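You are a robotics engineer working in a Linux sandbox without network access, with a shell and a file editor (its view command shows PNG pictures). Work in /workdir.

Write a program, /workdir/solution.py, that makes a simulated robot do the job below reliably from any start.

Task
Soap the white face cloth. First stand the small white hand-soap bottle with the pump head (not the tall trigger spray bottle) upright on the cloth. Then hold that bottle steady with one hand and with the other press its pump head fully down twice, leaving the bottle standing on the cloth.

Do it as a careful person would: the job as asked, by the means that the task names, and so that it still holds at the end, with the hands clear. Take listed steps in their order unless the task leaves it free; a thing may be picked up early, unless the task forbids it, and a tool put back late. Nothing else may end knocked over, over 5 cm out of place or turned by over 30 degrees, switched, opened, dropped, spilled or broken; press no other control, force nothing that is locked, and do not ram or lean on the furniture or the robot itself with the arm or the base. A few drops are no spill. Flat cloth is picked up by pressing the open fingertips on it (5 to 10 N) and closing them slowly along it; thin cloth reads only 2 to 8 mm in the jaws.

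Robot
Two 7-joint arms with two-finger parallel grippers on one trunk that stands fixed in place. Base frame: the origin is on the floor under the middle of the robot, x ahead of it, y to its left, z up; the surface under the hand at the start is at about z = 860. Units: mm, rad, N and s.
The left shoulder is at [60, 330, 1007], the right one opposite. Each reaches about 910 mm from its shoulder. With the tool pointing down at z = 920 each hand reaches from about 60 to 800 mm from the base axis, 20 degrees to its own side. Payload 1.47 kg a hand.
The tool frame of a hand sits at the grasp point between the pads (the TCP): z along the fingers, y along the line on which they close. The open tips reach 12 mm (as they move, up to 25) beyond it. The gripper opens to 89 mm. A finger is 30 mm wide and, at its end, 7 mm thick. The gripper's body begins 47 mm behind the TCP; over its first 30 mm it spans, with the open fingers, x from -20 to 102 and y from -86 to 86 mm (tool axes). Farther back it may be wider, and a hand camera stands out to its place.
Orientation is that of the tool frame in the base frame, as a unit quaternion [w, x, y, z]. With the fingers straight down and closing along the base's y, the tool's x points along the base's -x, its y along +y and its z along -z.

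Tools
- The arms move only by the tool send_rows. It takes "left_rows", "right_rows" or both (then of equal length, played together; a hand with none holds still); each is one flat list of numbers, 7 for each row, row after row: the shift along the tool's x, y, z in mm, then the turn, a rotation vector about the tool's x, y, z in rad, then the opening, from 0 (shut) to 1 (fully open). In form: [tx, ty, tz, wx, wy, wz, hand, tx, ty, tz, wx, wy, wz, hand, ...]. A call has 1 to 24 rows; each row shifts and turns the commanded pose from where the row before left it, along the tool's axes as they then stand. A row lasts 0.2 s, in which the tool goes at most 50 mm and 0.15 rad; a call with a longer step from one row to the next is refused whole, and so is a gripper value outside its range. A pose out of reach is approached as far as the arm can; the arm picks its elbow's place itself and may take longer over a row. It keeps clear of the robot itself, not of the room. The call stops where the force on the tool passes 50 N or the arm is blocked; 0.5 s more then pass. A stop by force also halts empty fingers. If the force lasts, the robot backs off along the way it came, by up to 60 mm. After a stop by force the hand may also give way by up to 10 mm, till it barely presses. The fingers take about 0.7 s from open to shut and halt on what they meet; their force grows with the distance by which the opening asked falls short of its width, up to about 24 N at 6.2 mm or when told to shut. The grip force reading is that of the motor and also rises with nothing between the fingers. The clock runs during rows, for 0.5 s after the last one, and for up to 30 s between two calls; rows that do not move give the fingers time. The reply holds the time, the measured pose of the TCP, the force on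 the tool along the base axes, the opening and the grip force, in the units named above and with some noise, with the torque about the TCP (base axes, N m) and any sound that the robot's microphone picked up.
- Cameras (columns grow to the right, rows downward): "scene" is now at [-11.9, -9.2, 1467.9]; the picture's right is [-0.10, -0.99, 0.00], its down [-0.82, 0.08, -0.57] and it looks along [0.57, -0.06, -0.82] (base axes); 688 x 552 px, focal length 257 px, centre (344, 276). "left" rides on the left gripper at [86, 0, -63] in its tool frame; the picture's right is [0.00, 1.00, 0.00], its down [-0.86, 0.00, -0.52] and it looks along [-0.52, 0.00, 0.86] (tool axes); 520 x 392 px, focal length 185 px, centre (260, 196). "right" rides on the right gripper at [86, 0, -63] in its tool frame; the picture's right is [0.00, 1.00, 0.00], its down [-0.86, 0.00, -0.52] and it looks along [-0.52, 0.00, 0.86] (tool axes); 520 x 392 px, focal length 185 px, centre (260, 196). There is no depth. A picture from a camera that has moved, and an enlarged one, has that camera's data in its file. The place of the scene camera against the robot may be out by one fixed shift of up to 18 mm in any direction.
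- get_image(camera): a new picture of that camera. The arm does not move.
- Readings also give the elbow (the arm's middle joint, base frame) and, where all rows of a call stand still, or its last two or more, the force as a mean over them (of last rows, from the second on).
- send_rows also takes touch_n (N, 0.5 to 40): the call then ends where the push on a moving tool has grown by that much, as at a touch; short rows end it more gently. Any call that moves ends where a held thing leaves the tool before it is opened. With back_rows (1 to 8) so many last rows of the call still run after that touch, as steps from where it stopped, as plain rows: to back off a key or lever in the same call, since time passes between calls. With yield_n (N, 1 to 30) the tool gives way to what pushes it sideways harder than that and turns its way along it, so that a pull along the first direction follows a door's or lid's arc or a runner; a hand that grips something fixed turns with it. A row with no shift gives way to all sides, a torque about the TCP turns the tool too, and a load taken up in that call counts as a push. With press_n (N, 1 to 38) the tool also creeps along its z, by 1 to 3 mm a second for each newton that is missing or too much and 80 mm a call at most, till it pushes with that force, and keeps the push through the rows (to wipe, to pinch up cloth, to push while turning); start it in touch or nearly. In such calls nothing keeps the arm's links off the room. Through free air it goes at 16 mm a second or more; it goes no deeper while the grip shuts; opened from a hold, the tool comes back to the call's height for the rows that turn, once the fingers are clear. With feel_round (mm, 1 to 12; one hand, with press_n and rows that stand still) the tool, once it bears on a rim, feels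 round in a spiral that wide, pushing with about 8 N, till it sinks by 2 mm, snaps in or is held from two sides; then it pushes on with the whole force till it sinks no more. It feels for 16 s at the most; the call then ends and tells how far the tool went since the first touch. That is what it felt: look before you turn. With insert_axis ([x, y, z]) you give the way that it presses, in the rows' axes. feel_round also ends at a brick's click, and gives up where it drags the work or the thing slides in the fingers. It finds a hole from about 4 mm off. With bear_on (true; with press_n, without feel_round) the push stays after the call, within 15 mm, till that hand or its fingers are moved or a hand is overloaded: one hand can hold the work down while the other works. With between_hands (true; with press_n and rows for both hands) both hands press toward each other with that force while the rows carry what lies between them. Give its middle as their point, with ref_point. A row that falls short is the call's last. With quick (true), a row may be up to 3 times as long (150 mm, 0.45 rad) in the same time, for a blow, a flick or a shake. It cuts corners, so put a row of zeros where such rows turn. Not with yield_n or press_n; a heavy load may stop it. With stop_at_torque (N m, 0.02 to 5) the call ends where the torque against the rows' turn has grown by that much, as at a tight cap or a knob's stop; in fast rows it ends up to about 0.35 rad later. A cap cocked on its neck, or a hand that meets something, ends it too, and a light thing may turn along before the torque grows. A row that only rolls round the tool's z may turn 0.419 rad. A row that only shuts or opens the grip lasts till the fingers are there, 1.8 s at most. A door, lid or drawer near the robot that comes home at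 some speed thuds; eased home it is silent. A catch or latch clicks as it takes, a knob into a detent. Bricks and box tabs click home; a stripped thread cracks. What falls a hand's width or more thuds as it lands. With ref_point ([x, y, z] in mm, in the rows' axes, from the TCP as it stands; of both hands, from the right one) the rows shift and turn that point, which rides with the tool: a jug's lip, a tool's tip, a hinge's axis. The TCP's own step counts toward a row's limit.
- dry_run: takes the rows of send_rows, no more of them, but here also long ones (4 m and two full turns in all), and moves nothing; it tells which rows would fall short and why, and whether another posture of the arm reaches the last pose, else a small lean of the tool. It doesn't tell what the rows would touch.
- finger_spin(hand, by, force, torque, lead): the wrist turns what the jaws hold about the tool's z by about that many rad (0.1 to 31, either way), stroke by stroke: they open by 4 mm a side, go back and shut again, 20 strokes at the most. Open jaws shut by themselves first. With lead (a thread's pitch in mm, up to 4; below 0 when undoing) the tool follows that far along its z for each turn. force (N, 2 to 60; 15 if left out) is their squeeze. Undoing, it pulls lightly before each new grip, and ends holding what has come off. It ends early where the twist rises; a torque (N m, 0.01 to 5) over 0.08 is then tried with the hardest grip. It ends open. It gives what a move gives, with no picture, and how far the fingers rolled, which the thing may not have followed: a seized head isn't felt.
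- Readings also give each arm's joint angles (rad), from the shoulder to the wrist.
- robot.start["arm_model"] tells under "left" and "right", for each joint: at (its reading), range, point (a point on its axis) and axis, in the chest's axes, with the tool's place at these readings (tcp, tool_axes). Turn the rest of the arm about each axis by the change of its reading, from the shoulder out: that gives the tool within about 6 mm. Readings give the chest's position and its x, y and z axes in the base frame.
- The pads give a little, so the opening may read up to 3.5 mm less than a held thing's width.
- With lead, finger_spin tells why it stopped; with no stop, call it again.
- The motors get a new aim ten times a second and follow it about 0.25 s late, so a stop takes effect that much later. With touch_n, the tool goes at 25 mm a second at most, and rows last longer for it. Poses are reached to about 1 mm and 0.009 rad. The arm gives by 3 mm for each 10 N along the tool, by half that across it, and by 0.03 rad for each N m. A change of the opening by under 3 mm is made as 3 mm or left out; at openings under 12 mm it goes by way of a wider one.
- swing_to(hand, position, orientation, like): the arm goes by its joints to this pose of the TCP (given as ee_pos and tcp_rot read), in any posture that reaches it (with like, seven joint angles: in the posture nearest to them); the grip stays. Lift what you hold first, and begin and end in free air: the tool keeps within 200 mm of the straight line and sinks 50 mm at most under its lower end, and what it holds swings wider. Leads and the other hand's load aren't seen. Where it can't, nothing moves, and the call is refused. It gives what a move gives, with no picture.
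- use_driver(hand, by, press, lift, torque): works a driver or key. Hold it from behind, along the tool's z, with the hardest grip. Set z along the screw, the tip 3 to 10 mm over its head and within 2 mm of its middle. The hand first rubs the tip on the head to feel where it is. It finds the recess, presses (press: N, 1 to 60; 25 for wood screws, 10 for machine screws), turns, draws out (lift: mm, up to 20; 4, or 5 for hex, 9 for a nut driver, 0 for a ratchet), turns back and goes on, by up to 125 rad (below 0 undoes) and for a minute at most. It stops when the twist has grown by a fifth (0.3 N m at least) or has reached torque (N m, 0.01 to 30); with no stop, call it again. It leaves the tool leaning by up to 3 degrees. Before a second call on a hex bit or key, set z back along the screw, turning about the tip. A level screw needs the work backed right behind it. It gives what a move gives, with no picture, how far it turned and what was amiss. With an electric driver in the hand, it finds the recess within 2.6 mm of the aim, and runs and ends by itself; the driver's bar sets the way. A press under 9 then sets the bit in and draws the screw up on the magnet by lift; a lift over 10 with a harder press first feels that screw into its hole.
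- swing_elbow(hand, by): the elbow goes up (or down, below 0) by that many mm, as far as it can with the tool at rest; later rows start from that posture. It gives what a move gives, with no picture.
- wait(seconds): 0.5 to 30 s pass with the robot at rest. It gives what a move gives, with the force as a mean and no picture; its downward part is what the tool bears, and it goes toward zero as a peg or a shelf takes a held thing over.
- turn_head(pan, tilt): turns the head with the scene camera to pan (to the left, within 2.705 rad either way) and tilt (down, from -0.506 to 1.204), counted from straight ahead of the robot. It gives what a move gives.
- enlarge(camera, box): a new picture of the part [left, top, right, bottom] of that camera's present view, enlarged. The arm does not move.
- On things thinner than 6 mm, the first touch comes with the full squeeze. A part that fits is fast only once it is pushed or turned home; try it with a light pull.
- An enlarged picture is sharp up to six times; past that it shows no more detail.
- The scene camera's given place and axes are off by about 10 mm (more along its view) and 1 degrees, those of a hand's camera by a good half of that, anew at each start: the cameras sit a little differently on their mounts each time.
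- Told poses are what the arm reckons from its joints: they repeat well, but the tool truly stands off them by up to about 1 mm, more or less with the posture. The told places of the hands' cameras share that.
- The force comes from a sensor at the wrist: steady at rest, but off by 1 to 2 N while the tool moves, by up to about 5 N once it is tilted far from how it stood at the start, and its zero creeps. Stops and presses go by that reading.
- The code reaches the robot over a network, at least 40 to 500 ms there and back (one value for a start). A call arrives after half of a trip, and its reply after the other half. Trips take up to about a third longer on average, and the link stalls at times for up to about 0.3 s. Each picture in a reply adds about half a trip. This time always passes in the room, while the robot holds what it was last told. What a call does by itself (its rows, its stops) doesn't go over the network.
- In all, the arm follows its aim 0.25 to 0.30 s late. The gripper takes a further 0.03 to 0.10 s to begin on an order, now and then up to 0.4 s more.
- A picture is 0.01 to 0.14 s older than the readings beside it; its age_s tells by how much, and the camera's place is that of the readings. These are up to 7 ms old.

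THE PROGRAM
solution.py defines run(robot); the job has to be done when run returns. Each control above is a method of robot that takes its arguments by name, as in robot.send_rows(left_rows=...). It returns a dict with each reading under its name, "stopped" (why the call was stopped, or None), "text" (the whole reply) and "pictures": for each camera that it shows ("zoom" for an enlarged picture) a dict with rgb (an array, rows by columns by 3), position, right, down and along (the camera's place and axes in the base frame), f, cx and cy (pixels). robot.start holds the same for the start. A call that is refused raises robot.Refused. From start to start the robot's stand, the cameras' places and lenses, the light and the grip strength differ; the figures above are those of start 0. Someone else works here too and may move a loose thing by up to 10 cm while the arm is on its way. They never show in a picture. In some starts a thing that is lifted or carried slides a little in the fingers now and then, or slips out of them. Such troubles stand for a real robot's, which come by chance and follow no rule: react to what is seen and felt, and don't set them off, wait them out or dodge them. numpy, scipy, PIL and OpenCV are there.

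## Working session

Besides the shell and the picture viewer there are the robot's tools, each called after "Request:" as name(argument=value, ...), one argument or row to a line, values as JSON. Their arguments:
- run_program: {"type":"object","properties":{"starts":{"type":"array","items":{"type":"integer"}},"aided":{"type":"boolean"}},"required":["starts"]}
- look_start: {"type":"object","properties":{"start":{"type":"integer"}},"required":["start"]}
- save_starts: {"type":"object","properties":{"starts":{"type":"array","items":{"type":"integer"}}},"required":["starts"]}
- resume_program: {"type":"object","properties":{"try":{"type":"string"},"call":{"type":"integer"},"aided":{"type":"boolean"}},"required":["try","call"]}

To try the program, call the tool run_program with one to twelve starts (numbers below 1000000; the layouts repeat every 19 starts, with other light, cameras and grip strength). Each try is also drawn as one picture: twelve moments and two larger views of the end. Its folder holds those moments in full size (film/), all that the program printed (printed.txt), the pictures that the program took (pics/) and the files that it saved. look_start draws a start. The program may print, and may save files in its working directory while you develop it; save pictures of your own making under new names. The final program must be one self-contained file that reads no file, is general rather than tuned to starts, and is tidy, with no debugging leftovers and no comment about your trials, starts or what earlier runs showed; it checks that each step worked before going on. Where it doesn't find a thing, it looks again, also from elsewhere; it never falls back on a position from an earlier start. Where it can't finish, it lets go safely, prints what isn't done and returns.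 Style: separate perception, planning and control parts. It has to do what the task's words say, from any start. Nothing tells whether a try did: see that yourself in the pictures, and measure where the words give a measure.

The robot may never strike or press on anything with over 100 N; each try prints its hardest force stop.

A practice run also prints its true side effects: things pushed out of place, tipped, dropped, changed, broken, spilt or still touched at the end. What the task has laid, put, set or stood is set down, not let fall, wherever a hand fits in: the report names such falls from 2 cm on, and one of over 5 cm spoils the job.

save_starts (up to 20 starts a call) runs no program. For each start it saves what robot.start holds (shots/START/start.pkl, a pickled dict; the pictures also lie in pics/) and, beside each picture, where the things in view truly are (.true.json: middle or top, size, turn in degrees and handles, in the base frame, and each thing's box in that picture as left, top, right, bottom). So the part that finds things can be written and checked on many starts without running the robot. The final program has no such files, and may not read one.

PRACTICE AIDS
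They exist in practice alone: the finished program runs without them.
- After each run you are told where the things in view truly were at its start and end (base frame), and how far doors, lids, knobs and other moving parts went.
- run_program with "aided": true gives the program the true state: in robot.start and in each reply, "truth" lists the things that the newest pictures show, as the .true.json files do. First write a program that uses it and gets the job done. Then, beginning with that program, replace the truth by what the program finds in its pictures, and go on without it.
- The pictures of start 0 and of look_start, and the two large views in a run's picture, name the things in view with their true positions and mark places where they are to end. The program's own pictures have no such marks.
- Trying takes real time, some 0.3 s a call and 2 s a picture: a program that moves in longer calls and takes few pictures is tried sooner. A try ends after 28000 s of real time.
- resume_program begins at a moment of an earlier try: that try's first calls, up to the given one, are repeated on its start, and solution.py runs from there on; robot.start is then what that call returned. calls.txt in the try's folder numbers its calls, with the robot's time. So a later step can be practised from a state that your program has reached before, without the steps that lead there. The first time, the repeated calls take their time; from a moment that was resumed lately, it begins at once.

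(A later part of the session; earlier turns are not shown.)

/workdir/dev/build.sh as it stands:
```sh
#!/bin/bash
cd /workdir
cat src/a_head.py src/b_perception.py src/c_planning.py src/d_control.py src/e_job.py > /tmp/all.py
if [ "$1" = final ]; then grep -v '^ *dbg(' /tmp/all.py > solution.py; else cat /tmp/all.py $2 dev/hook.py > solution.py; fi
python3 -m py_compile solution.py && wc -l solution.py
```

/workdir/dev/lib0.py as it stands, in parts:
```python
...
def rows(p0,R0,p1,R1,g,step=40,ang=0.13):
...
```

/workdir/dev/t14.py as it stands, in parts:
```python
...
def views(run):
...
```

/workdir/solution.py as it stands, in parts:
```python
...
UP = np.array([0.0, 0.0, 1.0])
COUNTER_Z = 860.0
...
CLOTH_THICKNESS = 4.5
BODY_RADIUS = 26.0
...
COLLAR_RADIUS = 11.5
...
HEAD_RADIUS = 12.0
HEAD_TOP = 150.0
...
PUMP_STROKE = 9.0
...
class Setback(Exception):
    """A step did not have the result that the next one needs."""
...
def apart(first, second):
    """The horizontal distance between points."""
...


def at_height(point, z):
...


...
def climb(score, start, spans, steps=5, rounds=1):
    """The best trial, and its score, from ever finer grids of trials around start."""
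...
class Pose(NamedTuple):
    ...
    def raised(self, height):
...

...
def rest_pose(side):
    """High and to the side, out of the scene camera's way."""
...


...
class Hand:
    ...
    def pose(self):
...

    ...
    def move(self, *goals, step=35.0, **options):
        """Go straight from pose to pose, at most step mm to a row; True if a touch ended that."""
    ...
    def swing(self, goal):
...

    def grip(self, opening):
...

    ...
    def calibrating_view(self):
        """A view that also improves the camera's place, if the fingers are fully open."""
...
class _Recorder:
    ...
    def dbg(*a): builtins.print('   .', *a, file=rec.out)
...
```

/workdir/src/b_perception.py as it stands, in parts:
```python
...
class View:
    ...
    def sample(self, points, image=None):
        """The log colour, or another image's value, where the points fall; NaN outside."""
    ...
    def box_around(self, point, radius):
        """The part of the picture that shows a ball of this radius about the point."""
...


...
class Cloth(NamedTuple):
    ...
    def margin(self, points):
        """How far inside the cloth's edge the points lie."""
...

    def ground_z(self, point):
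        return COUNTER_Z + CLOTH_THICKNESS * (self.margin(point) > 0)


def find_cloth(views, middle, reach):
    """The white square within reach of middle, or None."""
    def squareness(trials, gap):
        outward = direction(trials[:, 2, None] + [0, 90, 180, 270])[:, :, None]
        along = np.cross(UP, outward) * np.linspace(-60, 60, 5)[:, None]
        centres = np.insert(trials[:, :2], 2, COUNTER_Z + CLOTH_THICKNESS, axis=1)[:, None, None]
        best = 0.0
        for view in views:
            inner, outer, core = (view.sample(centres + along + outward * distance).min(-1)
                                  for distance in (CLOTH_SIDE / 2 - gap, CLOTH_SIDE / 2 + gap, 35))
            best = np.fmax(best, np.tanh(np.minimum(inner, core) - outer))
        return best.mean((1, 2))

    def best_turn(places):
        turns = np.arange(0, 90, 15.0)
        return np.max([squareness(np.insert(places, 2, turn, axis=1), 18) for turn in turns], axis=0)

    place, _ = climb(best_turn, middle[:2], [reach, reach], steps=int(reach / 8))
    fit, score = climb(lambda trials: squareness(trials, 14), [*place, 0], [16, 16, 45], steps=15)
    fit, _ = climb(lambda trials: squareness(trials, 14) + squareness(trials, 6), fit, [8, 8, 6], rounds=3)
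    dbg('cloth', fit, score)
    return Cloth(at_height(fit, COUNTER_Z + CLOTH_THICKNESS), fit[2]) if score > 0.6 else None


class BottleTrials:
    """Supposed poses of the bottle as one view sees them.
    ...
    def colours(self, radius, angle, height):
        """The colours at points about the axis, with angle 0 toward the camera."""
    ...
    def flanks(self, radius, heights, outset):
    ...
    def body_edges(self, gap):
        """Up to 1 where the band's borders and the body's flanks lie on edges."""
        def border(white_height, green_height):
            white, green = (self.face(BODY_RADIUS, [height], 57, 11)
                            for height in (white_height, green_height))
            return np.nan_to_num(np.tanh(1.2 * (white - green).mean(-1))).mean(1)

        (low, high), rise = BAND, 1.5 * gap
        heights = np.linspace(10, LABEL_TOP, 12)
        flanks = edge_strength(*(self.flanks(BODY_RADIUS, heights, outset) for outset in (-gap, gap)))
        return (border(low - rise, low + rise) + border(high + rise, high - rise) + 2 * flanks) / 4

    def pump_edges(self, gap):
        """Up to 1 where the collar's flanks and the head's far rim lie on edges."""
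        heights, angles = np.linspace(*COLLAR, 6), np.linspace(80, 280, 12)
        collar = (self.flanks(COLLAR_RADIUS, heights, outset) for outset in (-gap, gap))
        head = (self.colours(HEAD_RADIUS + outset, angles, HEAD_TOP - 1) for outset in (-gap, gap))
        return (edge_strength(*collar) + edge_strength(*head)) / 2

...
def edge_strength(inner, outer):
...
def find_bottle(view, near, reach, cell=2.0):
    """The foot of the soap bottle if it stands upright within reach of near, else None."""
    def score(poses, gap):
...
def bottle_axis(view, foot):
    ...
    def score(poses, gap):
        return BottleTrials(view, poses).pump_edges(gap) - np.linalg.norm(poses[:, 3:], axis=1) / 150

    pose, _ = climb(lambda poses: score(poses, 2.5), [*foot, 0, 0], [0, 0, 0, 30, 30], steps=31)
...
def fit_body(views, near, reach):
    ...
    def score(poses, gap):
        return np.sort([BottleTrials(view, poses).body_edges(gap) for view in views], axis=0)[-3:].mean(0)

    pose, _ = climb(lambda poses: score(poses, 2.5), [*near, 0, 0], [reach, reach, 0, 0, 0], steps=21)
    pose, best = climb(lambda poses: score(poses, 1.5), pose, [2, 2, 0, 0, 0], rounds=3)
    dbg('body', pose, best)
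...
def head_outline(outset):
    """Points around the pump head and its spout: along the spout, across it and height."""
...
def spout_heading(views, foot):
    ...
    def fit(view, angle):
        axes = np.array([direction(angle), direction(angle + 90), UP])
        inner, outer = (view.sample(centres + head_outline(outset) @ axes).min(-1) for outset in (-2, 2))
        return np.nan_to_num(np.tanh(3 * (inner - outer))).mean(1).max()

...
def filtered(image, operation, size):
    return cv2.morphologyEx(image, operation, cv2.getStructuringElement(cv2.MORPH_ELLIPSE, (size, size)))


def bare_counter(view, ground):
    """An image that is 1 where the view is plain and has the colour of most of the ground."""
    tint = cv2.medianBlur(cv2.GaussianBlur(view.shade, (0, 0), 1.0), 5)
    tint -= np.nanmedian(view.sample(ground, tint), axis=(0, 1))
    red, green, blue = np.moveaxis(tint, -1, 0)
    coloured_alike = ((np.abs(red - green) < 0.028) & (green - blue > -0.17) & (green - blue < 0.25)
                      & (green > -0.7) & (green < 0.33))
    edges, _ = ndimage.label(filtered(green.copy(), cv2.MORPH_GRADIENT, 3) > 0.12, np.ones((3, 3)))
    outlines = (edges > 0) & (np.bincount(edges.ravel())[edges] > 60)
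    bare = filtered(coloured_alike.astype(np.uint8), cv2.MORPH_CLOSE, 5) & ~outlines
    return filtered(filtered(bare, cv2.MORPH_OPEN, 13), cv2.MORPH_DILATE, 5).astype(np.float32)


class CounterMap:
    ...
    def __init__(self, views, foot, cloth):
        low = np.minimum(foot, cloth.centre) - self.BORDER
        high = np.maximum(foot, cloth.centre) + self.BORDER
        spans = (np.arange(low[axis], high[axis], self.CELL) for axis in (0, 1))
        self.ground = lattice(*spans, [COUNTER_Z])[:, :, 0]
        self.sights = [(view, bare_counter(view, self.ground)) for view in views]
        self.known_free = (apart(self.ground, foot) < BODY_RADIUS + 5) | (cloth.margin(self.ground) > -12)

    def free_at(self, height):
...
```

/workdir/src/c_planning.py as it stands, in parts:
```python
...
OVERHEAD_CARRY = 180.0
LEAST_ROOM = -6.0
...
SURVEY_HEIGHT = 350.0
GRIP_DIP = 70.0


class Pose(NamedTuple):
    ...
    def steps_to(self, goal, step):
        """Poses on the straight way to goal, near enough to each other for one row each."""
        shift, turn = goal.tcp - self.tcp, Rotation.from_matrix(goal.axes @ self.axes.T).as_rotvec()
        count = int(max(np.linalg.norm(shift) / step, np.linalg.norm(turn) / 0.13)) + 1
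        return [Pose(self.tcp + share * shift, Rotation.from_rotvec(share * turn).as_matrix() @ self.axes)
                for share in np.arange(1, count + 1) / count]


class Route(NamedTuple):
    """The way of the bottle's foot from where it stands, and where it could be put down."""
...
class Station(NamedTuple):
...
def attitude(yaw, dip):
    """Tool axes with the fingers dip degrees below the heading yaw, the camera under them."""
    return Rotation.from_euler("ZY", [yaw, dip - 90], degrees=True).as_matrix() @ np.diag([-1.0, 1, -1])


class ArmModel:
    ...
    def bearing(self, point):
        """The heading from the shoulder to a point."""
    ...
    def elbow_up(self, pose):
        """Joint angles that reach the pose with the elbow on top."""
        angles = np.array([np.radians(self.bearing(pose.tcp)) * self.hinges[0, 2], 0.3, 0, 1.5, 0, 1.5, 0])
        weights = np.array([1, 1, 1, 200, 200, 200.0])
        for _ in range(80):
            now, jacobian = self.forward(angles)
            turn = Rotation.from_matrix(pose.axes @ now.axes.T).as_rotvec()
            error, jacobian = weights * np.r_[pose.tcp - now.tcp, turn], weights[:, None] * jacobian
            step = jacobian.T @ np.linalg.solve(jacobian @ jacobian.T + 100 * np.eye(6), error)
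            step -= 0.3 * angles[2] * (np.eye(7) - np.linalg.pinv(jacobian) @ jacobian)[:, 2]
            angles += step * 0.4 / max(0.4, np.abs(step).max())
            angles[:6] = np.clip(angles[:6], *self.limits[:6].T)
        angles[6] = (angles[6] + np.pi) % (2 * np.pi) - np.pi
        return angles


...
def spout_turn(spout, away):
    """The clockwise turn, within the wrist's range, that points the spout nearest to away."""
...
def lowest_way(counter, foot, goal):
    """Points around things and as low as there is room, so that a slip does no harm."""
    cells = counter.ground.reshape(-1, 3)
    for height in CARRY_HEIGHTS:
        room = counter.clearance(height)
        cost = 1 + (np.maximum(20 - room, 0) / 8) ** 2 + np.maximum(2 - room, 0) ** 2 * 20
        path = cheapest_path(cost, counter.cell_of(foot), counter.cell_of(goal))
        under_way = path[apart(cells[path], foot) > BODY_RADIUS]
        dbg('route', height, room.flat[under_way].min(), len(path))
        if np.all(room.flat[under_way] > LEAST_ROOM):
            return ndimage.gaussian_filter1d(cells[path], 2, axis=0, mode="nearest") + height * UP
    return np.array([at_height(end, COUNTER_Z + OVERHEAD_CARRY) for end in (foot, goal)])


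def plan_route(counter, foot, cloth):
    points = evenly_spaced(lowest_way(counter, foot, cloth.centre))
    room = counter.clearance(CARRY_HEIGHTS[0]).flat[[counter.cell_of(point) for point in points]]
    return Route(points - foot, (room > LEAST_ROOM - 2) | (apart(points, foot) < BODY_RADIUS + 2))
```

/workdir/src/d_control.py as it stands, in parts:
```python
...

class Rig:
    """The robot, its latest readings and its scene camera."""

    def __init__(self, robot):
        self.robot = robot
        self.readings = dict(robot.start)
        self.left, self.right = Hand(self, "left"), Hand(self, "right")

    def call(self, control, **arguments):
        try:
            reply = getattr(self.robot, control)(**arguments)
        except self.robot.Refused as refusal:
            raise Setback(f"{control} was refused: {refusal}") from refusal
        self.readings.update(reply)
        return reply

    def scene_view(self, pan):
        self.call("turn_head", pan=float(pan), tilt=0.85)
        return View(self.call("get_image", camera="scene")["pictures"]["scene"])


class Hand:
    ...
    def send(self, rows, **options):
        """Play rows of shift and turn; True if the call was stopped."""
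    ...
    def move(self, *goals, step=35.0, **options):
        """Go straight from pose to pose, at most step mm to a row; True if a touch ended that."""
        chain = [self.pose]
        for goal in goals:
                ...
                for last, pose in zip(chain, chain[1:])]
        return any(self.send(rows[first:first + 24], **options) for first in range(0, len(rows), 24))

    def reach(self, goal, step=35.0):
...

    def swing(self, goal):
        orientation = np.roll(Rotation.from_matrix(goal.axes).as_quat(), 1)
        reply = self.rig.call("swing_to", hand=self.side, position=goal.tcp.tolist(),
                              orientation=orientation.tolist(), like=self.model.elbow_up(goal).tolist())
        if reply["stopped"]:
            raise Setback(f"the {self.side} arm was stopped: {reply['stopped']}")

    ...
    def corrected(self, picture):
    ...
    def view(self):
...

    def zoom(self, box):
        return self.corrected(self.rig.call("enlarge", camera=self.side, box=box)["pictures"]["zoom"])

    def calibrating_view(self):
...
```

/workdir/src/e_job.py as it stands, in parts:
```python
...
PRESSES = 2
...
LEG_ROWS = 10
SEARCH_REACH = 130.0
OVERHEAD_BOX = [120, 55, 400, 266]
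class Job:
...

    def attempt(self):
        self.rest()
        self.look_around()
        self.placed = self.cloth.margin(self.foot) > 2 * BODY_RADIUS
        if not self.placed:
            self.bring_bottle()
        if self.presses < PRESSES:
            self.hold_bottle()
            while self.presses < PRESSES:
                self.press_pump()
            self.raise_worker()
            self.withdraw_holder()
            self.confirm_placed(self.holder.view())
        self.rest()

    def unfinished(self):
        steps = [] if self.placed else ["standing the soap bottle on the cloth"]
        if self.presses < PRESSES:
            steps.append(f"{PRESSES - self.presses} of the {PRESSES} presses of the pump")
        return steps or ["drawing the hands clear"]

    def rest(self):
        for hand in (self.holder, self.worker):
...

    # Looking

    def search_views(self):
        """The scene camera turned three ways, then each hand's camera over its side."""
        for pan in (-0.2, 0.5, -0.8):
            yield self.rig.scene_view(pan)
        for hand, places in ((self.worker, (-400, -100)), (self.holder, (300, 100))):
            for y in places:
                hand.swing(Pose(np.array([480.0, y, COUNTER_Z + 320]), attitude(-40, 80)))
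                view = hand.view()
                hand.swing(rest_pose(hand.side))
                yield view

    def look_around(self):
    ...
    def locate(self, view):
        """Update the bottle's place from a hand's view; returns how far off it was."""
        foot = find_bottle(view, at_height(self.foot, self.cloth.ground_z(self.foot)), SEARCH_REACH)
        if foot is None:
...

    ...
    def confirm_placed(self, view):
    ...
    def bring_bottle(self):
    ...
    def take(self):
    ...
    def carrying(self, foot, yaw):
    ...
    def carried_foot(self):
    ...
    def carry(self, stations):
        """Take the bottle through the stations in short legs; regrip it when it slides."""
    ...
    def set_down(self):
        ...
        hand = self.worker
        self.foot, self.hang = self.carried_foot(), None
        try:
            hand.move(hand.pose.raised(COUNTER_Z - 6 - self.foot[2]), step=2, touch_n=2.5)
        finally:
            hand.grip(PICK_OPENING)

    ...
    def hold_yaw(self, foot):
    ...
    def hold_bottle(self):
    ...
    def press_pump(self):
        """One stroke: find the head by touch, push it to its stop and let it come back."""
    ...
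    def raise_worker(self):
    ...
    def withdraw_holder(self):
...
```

View /workdir/pics/z.png

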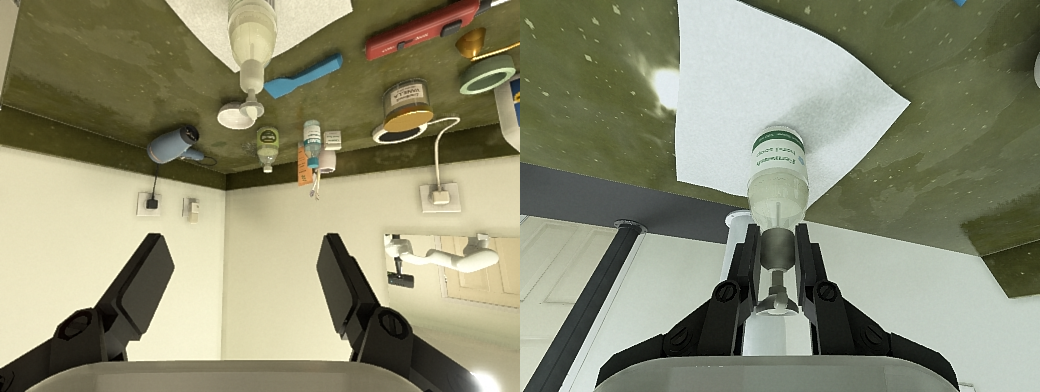

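```bash
cd /workdir && python3 - <<'E'
p='/workdir/src/e_job.py'; s=open(p).read()
old=s[s.index("    def attempt(self):"):s.index("    def unfinished")]
new='''    def attempt(self):
        self.take_stock()
        if not self.placed:
            self.bring_bottle()
        if self.presses < PRESSES:
            self.hold_bottle()
            while self.presses < PRESSES:
                self.press_pump()
            self.raise_worker()
            self.withdraw_holder()
        self.take_stock()
        if not self.placed:
            raise Setback("the bottle has not stayed on the cloth")

'''
s=s.replace(old,new)
old=s[s.index("    def rest(self):"):s.index("    def search_views")]
new='''    # Looking

    def take_stock(self):
        """With both hands out of the way, see where the cloth and the bottle are."""
        for hand in (self.holder, self.worker):
            hand.swing(rest_pose(hand.side))
            hand.grip(1.0)
            hand.calibrating_view()
        self.placed = False
        self.look_around()
        self.placed = self.cloth.margin(self.foot) > 2 * BODY_RADIUS

'''
s=s.replace(old,new)
old=s[s.index("        self.foot, self.hang = self.carried_foot(), None"):s.index("        finally:")]
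new='''        carried, self.hang = self.carried_foot(), None
        self.foot = self.cloth.ground_under(carried)
        try:
            hand.move(hand.pose.raised(COUNTER_Z - 6 - carried[2]), step=2, touch_n=2.5)
'''
s=s.replace(old,new)
s=s.replace("find_bottle(view, at_height(self.foot, self.cloth.ground_z(self.foot)), SEARCH_REACH)","find_bottle(view, self.cloth.ground_under(self.foot), SEARCH_REACH)")
s=s.replace('''        return steps or ["drawing the hands clear"]''','''        return steps or ["the last check with the hands clear"]''')
open(p,'w').write(s)
p='/workdir/src/b_perception.py'; s=open(p).read()
s=s.replace('''    def ground_z(self, point):
        return COUNTER_Z + CLOTH_THICKNESS * (self.margin(point) > 0)''','''    def ground_under(self, point):
        return at_height(point, COUNTER_Z + CLOTH_THICKNESS * (self.margin(point) > 0))''')
open(p,'w').write(s)
E
dev/build.sh final; awk 'length>100{print FILENAME": "FNR": "length}' solution.py | wc -l; awk 'length>110{print FNR": "length}' solution.py; python3 -m pyflakes solution.py 2>&1 | head; sed -n '/the job$/,$p' solution.py
```

```text
971 solution.py
19
814: 116
python3.13: No module named pyflakes
# ------------------------------------------------------------------------------- the job

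ATTEMPTS = 6
PRESSES = 2
PRESS_FORCE = 20.0
PICK_OPENING = 0.55
MOST_REGRIPS = 25
LEG_ROWS = 10
SEARCH_REACH = 130.0
OVERHEAD_BOX = [120, 55, 400, 266]


class Job:
    """The steps of the job. The right hand carries and presses, the left one holds."""

    def __init__(self, robot):
        self.rig = Rig(robot)
        self.worker, self.holder = self.rig.right, self.rig.left
        self.cloth = self.foot = None
        self.hang = None            # the bottle's foot in the worker's frame while it is carried
        self.resting_sag = 0.0
        self.holder_close = False
        self.placed = False
        self.presses = 0

    def attempt(self):
        self.take_stock()
        if not self.placed:
            self.bring_bottle()
        if self.presses < PRESSES:
            self.hold_bottle()
            while self.presses < PRESSES:
                self.press_pump()
            self.raise_worker()
            self.withdraw_holder()
        self.take_stock()
        if not self.placed:
            raise Setback("the bottle has not stayed on the cloth")

    def unfinished(self):
        steps = [] if self.placed else ["standing the soap bottle on the cloth"]
        if self.presses < PRESSES:
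            steps.append(f"{PRESSES - self.presses} of the {PRESSES} presses of the pump")
        return steps or ["the last check with the hands clear"]

    # Looking

    def take_stock(self):
        """With both hands out of the way, see where the cloth and the bottle are."""
        for hand in (self.holder, self.worker):
            hand.swing(rest_pose(hand.side))
            hand.grip(1.0)
            hand.calibrating_view()
        self.placed = False
        self.look_around()
        self.placed = self.cloth.margin(self.foot) > 2 * BODY_RADIUS

    def search_views(self):
        """The scene camera turned three ways, then each hand's camera over its side."""
        for pan in (-0.2, 0.5, -0.8):
            yield self.rig.scene_view(pan)
        for hand, places in ((self.worker, (-400, -100)), (self.holder, (300, 100))):
            for y in places:
                hand.swing(Pose(np.array([480.0, y, COUNTER_Z + 320]), attitude(-40, 80)))
                view = hand.view()
                hand.swing(rest_pose(hand.side))
                yield view

    def look_around(self):
        middle = np.array([500.0, 0.0, COUNTER_Z])
        cloth = foot = None
        for view in self.search_views():
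            cloth = cloth or find_cloth([view], middle, 650)
            if foot is None:
                foot = find_bottle(view, middle, 650, cell=4.0)
            if cloth and foot is not None:
                self.cloth, self.foot = cloth, foot
                return
        raise Setback("the cloth is not in sight" if cloth is None else "no upright soap bottle is in sight")

    def locate(self, view):
        """Update the bottle's place from a hand's view; returns how far off it was."""
        foot = find_bottle(view, self.cloth.ground_under(self.foot), SEARCH_REACH)
        if foot is None:
            raise Setback("the soap bottle does not stand where it was expected")
        change, self.foot = apart(foot, self.foot), foot
        return change

    def locate_cloth(self, views):
        self.cloth = find_cloth(views, self.cloth.centre, SEARCH_REACH) or self.cloth

    def confirm_placed(self, view):
        self.placed = False
        change = self.locate(view)
        if self.cloth.margin(self.foot) < BODY_RADIUS:
            raise Setback("the bottle does not stand on the cloth")
        self.placed = True
        return change

    def survey(self):
        """Look at the bottle and down on its way; returns the route and the spout's heading."""
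        hand = self.worker
        hand.swing(lookout_pose(self.foot, hand.model.bearing(self.foot), short=90))
        self.locate(hand.calibrating_view())
        lookout = lookout_pose(self.foot, hand.model.bearing(self.foot), short=20)
        hand.move(lookout)
        wide = [hand.calibrating_view()]
        self.locate(wide[0])
        head = self.foot + (HEAD_TOP - 10) * UP
        close_ups, views = [hand.zoom(wide[0].box_around(head, 40))], []
        for point in survey_points(self.foot, self.cloth):
            hand.move(overhead_pose(point))
            wide.append(hand.view())
            views.append(hand.zoom(OVERHEAD_BOX))
            if apart(point, self.foot) < 125:
                close_ups.append(hand.zoom(wide[-1].box_around(head, 40)))
        hand.move(lookout)

        self.locate_cloth(wide[1:])
        mapped = fit_body(views, self.foot, 20)
        if mapped is None or self.locate(hand.calibrating_view()) > 8:
            raise Setback("the bottle was moved while the way was looked at")
        route = plan_route(CounterMap(views, mapped, self.cloth), mapped, self.cloth)
        return route, spout_heading(close_ups, self.foot)

    # Bringing the bottle

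    def bring_bottle(self):
        route, spout = self.survey()
        yaw, surveyed = pick_yaw(spout, self.worker.model.bearing(self.foot)), self.foot
        self.close_in(yaw)
        if apart(self.foot, surveyed) > 10:
            raise Setback("the bottle was moved after the way was looked at")
        self.take()
        stations = [Station(self.foot + offset, yaw, bare) for offset, bare in zip(*route)]
        goal = stations[-1].foot
        turn = spout_turn(spout, self.hold_yaw(goal))
        stations += [Station(goal, yaw + angle, True) for angle in np.linspace(0, turn, int(abs(turn) / 6) + 1)[1:]]
        self.carry(stations)
        self.set_down()
        self.raise_worker()

    def close_in(self, yaw):
        """Bring the open fingers around the collar, looking again on the way."""
        hand = self.worker
        hand.opening = PICK_OPENING
        for _ in range(4):
            hand.reach(collar_grip(self.foot, UP, yaw).backed(65), step=20)
            view = hand.view()
            if self.locate(view) > 10:
                continue
            grip = collar_grip(self.foot, bottle_axis(view, self.foot), yaw)
            hand.move(grip, step=5, touch_n=3.0)
            if hand.is_at(grip) and self.locate(hand.view()) < 4:
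                return
            hand.move(grip.backed(65), step=20)
        raise Setback("the fingers do not get around the collar")

    def take(self):
        hand = self.worker
        hand.grip(0.0)
        if abs(hand.width - 2 * COLLAR_RADIUS) > 5:
            raise Setback("the fingers did not close on the collar")
        view = hand.view()
        seen = find_bottle(view, self.foot, 16)
        self.foot = self.foot if seen is None else seen
        self.hang = hand.pose.axes.T @ (self.foot - hand.pose.tcp)
        self.resting_sag = sag(view, self.foot) or 0.0

    def carrying(self, foot, yaw):
        axes = attitude(yaw, GRIP_DIP)
        return Pose(foot - axes @ self.hang, axes)

    def carried_foot(self):
        tcp, axes = self.worker.pose
        return tcp + axes @ self.hang

    def hangs_true(self):
        drop = sag(self.worker.view(), self.carried_foot())
        return drop is not None and abs(drop - self.resting_sag) < 5

    def lift(self, station):
        self.worker.move(self.carrying(at_height(self.foot, station.foot[2]), station.yaw), step=8)

    def carry(self, stations):
        """Take the bottle through the stations in short legs; regrip it when it slides."""
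        hand = self.worker
        regrips = stalls = 0
        self.lift(stations[0])
        while len(stations) > 1:
            if stations[0].bare and not self.hangs_true():
                regrips += 1
                if regrips > MOST_REGRIPS:
                    raise Setback("the bottle keeps slipping")
                self.set_down()
                self.close_in(stations[0].yaw)
                self.take()
                self.lift(stations[0])
                continue
            poses = [self.carrying(station.foot, station.yaw) for station in stations[:LEG_ROWS + 1]]
            hand.move(*poses[1:], touch_n=1.5)
            done = int(np.argmin([hand.pose.distance_to(pose) for pose in poses]))
            stalls = 0 if done else stalls + 1
            if stalls > 4:
                raise Setback("something is in the bottle's way")
            stations = stations[done:]

    def set_down(self):
        """Lower the carried bottle until it stands, then open the fingers."""
        if self.hang is None:
            return
        hand = self.worker
        carried, self.hang = self.carried_foot(), None
        self.foot = self.cloth.ground_under(carried)
        try:
            hand.move(hand.pose.raised(COUNTER_Z - 6 - carried[2]), step=2, touch_n=2.5)
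        finally:
            hand.grip(PICK_OPENING)

    # Holding and pressing

    def hold_yaw(self, foot):
        return self.holder.model.bearing(foot) + 28

    def hold_bottle(self):
        hand, yaw = self.holder, self.hold_yaw(self.foot)
        self.worker.swing(pump_touch(self.foot, yaw - 180).raised(110))
        self.worker.grip(0.0)
        hand.swing(body_grip(self.foot, yaw).backed(130).raised(30))
        self.locate_cloth([hand.view(), self.worker.view()])
        self.holder_close = True
        for _ in range(3):
            hand.reach(body_grip(self.foot, yaw).backed(75), step=20)
            if self.confirm_placed(hand.calibrating_view()) < 12:
                break
        else:
            raise Setback("the bottle does not stay in its place")
        hand.reach(body_grip(self.foot, yaw), step=12)
        hand.grip(0.0)
        self.check_hold()

    def check_hold(self):
        if abs(self.holder.width - 2 * BODY_RADIUS) > 6:
            raise Setback("the holding hand is not closed on the bottle")

    def press_pump(self):
        """One stroke: find the head by touch, push it to its stop and let it come back."""
        hand = self.worker
        top = pump_touch(self.foot, self.hold_yaw(self.foot) - 180)
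        hand.reach(top.raised(12), step=15)
        unloaded = hand.force[2]
        if not hand.move(top.raised(-6), step=1.0, touch_n=1.5):
            raise Setback("the fingers missed the pump head")
        touched = hand.pose.tcp[2]
        hand.advance(PUMP_STROKE + 5)
        while hand.force[2] - unloaded < PRESS_FORCE and touched - hand.pose.tcp[2] < 2 * PUMP_STROKE:
            hand.advance(2.5)
        travel, push = touched - hand.pose.tcp[2], hand.force[2] - unloaded
        hand.move(top.raised(20), step=8)
        if push < PRESS_FORCE or travel < PUMP_STROKE - 2:
            raise Setback("the pump head did not go down to its stop")
        self.check_hold()
        self.presses += 1

    # Letting go

    def raise_worker(self):
        pose = self.worker.pose
        self.worker.move(pose.raised(max(0.0, COUNTER_Z + 280 - pose.tcp[2])), step=20)

    def withdraw_holder(self):
        if self.holder_close:
            self.holder_close = False
            self.holder.grip(1.0)
            self.holder.move(self.holder.pose.backed(110), step=15)

    def let_go(self):
        """Put down what is held and draw both hands clear, as far as that can be done."""
        for step in (self.set_down, self.raise_worker, self.withdraw_holder):
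            try:
                step()
            except Setback as setback:
                print(f"While letting go: {setback}.")


def run(robot):
    job = Job(robot)
    for _ in range(ATTEMPTS):
        try:
            job.attempt()
            return
        except Setback as setback:
            print(f"Setback: {setback}.")
            job.let_go()
    print("Not done: " + "; ".join(job.unfinished()) + ".")
```

```bash
cd /workdir && python3 - <<'E'
def sub(p,pairs):
    s=open(p).read()
    for a,b in pairs:
        assert a in s,(p,a)
        s=s.replace(a,b)
    open(p,'w').write(s)
sub('src/e_job.py',[
("OVERHEAD_BOX = [120, 55, 400, 266]\n",""),
("        self.hang = None            # the bottle's foot in the worker's frame while it is carried\n","        self.hang = None  # the bottle's foot in the worker's tool frame, while it is carried\n"),
('''        raise Setback("the cloth is not in sight" if cloth is None else "no upright soap bottle is in sight")''','''        raise Setback(f"no {'upright soap bottle' if cloth else 'cloth'} is in sight")'''),
('''        close_ups, views = [hand.zoom(wide[0].box_around(head, 40))], []
''','''        close_ups, views = [hand.zoom(wide[0], head, 40)], []
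'''),
("            views.append(hand.zoom(OVERHEAD_BOX))\n","            views.append(hand.zoom(wide[-1], point + PAST_FINGERS, 200))\n"),
("hand.zoom(wide[-1].box_around(head, 40))","hand.zoom(wide[-1], head, 40)"),
('''        stations = [Station(self.foot + offset, yaw, bare) for offset, bare in zip(*route)]
        dbg('ROUTE', self.foot.tolist(), np.round([s.foot for s in stations], 1).tolist())
        goal = stations[-1].foot
        turn = spout_turn(spout, self.hold_yaw(goal))
        stations += [Station(goal, yaw + angle, True) for angle in np.linspace(0, turn, int(abs(turn) / 6) + 1)[1:]]
        self.carry(stations)
''','''        turn = spout_turn(spout, self.hold_yaw(self.cloth.centre))
        dbg('ROUTE', self.foot.tolist(), np.round(route.offsets, 1).tolist())
        self.carry(carry_stations(route, self.foot, yaw, turn))
'''),
('''        self.worker.move(self.carrying(at_height(self.foot, station.foot[2]), station.yaw), step=8)
''','''        raised = at_height(self.foot, station.foot[2])
        self.worker.move(self.carrying(raised, station.yaw), step=8)
'''),
('''            poses = [self.carrying(station.foot, station.yaw) for station in stations[:LEG_ROWS + 1]]
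''','''            poses = [self.carrying(foot, yaw) for foot, yaw, _ in stations[:LEG_ROWS + 1]]
'''),
('''        touched = hand.pose.tcp[2]
''','''        touched, lowest = hand.pose.tcp[2], top.tcp[2] - 2 * PUMP_STROKE
'''),
("and touched - hand.pose.tcp[2] < 2 * PUMP_STROKE:","and hand.pose.tcp[2] > lowest:"),
('''    def confirm_placed(self, view):
''','''    def confirm_placed(self, view):
        """Like locate, but also makes sure that the whole foot is on the cloth."""
'''),
('''    def take(self):
''','''    def take(self):
        """Close on the collar and note how the bottle sits in the fingers."""
'''),
('''    def carrying(self, foot, yaw):
''','''    def carrying(self, foot, yaw):
        """The worker's pose that has the carried bottle's foot at this point."""
'''),
('''    def hold_yaw(self, foot):
''','''    def hold_yaw(self, foot):
        """The heading of the holder's fingers; the worker faces it from the other side."""
'''),
('''    def hold_bottle(self):
''','''    def hold_bottle(self):
        """Put the worker ready over the pump and close the holder on the bottle's body."""
'''),
])
sub('src/d_control.py',[
('''    def zoom(self, box):
        return self.corrected(self.rig.call("enlarge", camera=self.side, box=box)["pictures"]["zoom"])
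''','''    def zoom(self, view, point, radius):
        """An enlarged view of what the present one shows within radius of the point."""
        reply = self.rig.call("enlarge", camera=self.side, box=view.box_around(point, radius))
        return self.corrected(reply["pictures"]["zoom"])
'''),
('''        return any(self.send(rows[first:first + 24], **options) for first in range(0, len(rows), 24))
''','''        return any(self.send(rows[first:first + MOST_ROWS], **options)
                   for first in range(0, len(rows), MOST_ROWS))
'''),
("control\n\nclass Rig","control\n\nMOST_ROWS = 24\n\n\nclass Rig"),
('''        reply = self.rig.call("swing_to", hand=self.side, position=goal.tcp.tolist(),
                              orientation=orientation.tolist(), like=self.model.elbow_up(goal).tolist())
''','''        reply = self.rig.call("swing_to", hand=self.side, position=goal.tcp.tolist(),
                              orientation=orientation.tolist(),
                              like=self.model.elbow_up(goal).tolist())
'''),
('''    def swing(self, goal):
''','''    def swing(self, goal):
        """Go to the pose through free air, ending with the elbow up."""
'''),
])
sub('src/c_planning.py',[
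("GRIP_DIP = 70.0\n","PAST_FINGERS = np.array([65.0, 0.0, 0.0])\nGRIP_DIP = 70.0\n"),
('''        shift, turn = goal.tcp - self.tcp, Rotation.from_matrix(goal.axes @ self.axes.T).as_rotvec()
        count = int(max(np.linalg.norm(shift) / step, np.linalg.norm(turn) / 0.13)) + 1
        return [Pose(self.tcp + share * shift, Rotation.from_rotvec(share * turn).as_matrix() @ self.axes)
                for share in np.arange(1, count + 1) / count]
''','''        shift, turn = goal.tcp - self.tcp, Rotation.from_matrix(goal.axes @ self.axes.T).as_rotvec()
        count = int(max(np.linalg.norm(shift) / step, np.linalg.norm(turn) / 0.13)) + 1
        return [Pose(self.tcp + part * shift,
                     Rotation.from_rotvec(part * turn).as_matrix() @ self.axes)
                for part in np.arange(1, count + 1) / count]
'''),
('''    return Rotation.from_euler("ZY", [yaw, dip - 90], degrees=True).as_matrix() @ np.diag([-1.0, 1, -1])
''','''    pointing_down = np.diag([-1.0, 1.0, -1.0])
    return Rotation.from_euler("ZY", [yaw, dip - 90], degrees=True).as_matrix() @ pointing_down
'''),
('''        angles = np.array([np.radians(self.bearing(pose.tcp)) * self.hinges[0, 2], 0.3, 0, 1.5, 0, 1.5, 0])
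''','''        facing = np.radians(self.bearing(pose.tcp)) * self.hinges[0, 2]
        angles = np.array([facing, 0.3, 0, 1.5, 0, 1.5, 0])
'''),
('''            return ndimage.gaussian_filter1d(cells[path], 2, axis=0, mode="nearest") + height * UP
''','''            return ndimage.gaussian_filter1d(cells[path], 2, axis=0, mode="nearest") + height * UP
'''),
('''    return Route(points - foot, (room > LEAST_ROOM - 2) | (apart(points, foot) < BODY_RADIUS + 2))
''','''    return Route(points - foot, (room > LEAST_ROOM - 2) | (apart(points, foot) < BODY_RADIUS + 2))


def carry_stations(route, foot, yaw, turn):
    """Along the route at one yaw, then through the turn on the spot."""
    stations = [Station(foot + offset, yaw, bare) for offset, bare in zip(*route)]
    angles = np.linspace(yaw, yaw + turn, int(abs(turn) / 6) + 1)[1:]
    return stations + [Station(stations[-1].foot, angle, True) for angle in angles]
'''),
])
sub('src/b_perception.py',[
('''        return np.max([squareness(np.insert(places, 2, turn, axis=1), 18) for turn in turns], axis=0)
''','''        return np.max([squareness(np.insert(places, 2, turn, axis=1), 18) for turn in turns], 0)
'''),
('''    fit, _ = climb(lambda trials: squareness(trials, 14) + squareness(trials, 6), fit, [8, 8, 6], rounds=3)
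''','''    fit, _ = climb(lambda trials: squareness(trials, 14) + squareness(trials, 6), fit, [8, 8, 6],
                   rounds=3)
'''),
('''        flanks = edge_strength(*(self.flanks(BODY_RADIUS, heights, outset) for outset in (-gap, gap)))
''','''        flanks = edge_strength(*(self.flanks(BODY_RADIUS, heights, out) for out in (-gap, gap)))
'''),
('''        collar = (self.flanks(COLLAR_RADIUS, heights, outset) for outset in (-gap, gap))
        head = (self.colours(HEAD_RADIUS + outset, angles, HEAD_TOP - 1) for outset in (-gap, gap))
''','''        collar = (self.flanks(COLLAR_RADIUS, heights, out) for out in (-gap, gap))
        head = (self.colours(HEAD_RADIUS + out, angles, HEAD_TOP - 1) for out in (-gap, gap))
'''),
('''        return BottleTrials(view, poses).pump_edges(gap) - np.linalg.norm(poses[:, 3:], axis=1) / 150
''','''        lean = np.linalg.norm(poses[:, 3:], axis=1) / HEAD_TOP
        return BottleTrials(view, poses).pump_edges(gap) - lean
'''),
('''        return np.sort([BottleTrials(view, poses).body_edges(gap) for view in views], axis=0)[-3:].mean(0)

    pose, _ = climb(lambda poses: score(poses, 2.5), [*near, 0, 0], [reach, reach, 0, 0, 0], steps=21)
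''','''        scores = [BottleTrials(view, poses).body_edges(gap) for view in views]
        return np.sort(scores, axis=0)[-3:].mean(0)

    pose, _ = climb(lambda poses: score(poses, 2.5), [*near, 0, 0], [reach, reach, 0, 0, 0],
                    steps=21)
'''),
('''        inner, outer = (view.sample(centres + head_outline(outset) @ axes).min(-1) for outset in (-2, 2))
''','''        inner, outer = (view.sample(centres + head_outline(out) @ axes).min(-1) for out in (-2, 2))
'''),
('''    return cv2.morphologyEx(image, operation, cv2.getStructuringElement(cv2.MORPH_ELLIPSE, (size, size)))
''','''    disc = cv2.getStructuringElement(cv2.MORPH_ELLIPSE, (size, size))
    return cv2.morphologyEx(image, operation, disc)
'''),
('''        self.known_free = (apart(self.ground, foot) < BODY_RADIUS + 5) | (cloth.margin(self.ground) > -12)
''','''        under_bottle = apart(self.ground, foot) < BODY_RADIUS + 5
        self.known_free = under_bottle | (cloth.margin(self.ground) > -12)
'''),
('''    coloured_alike = ((np.abs(red - green) < 0.028) & (green - blue > -0.17) & (green - blue < 0.25)
                      & (green > -0.7) & (green < 0.33))
''','''    alike = ((np.abs(red - green) < 0.028) & (green - blue > -0.17) & (green - blue < 0.25)
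             & (green > -0.7) & (green < 0.33))
'''),
("filtered(coloured_alike.astype","filtered(alike.astype"),
])
E
dev/build.sh final; awk 'length>100{print FNR": "length": "$0}' solution.py
cat > dev/x2.py <<'E'


# ---- practice-only branch tests
import os as _os, re as _re
_m = _re.search(r'start(\d+)', _os.getcwd()); _case = int(_m.group(1)) % 10 if _m else -1
_state = {}
if _case in (0, 1):
    _sv = Rig.scene_view
    def _blind(self, pan):
        v = _sv(self, pan); v.shade[:] = 4.0; return v
    Rig.scene_view = _blind
if _case == 2:
    def lowest_way(counter, foot, goal): return np.array([at_height(end, COUNTER_Z + OVERHEAD_CARRY) for end in (foot, goal)])
if _case == 3:
    ATTEMPTS = 1
    def find_bottle(*a, **k): return None
E
dev/build.sh dev dev/x2.py
```

```text
998 solution.py
1072 solution.py
```

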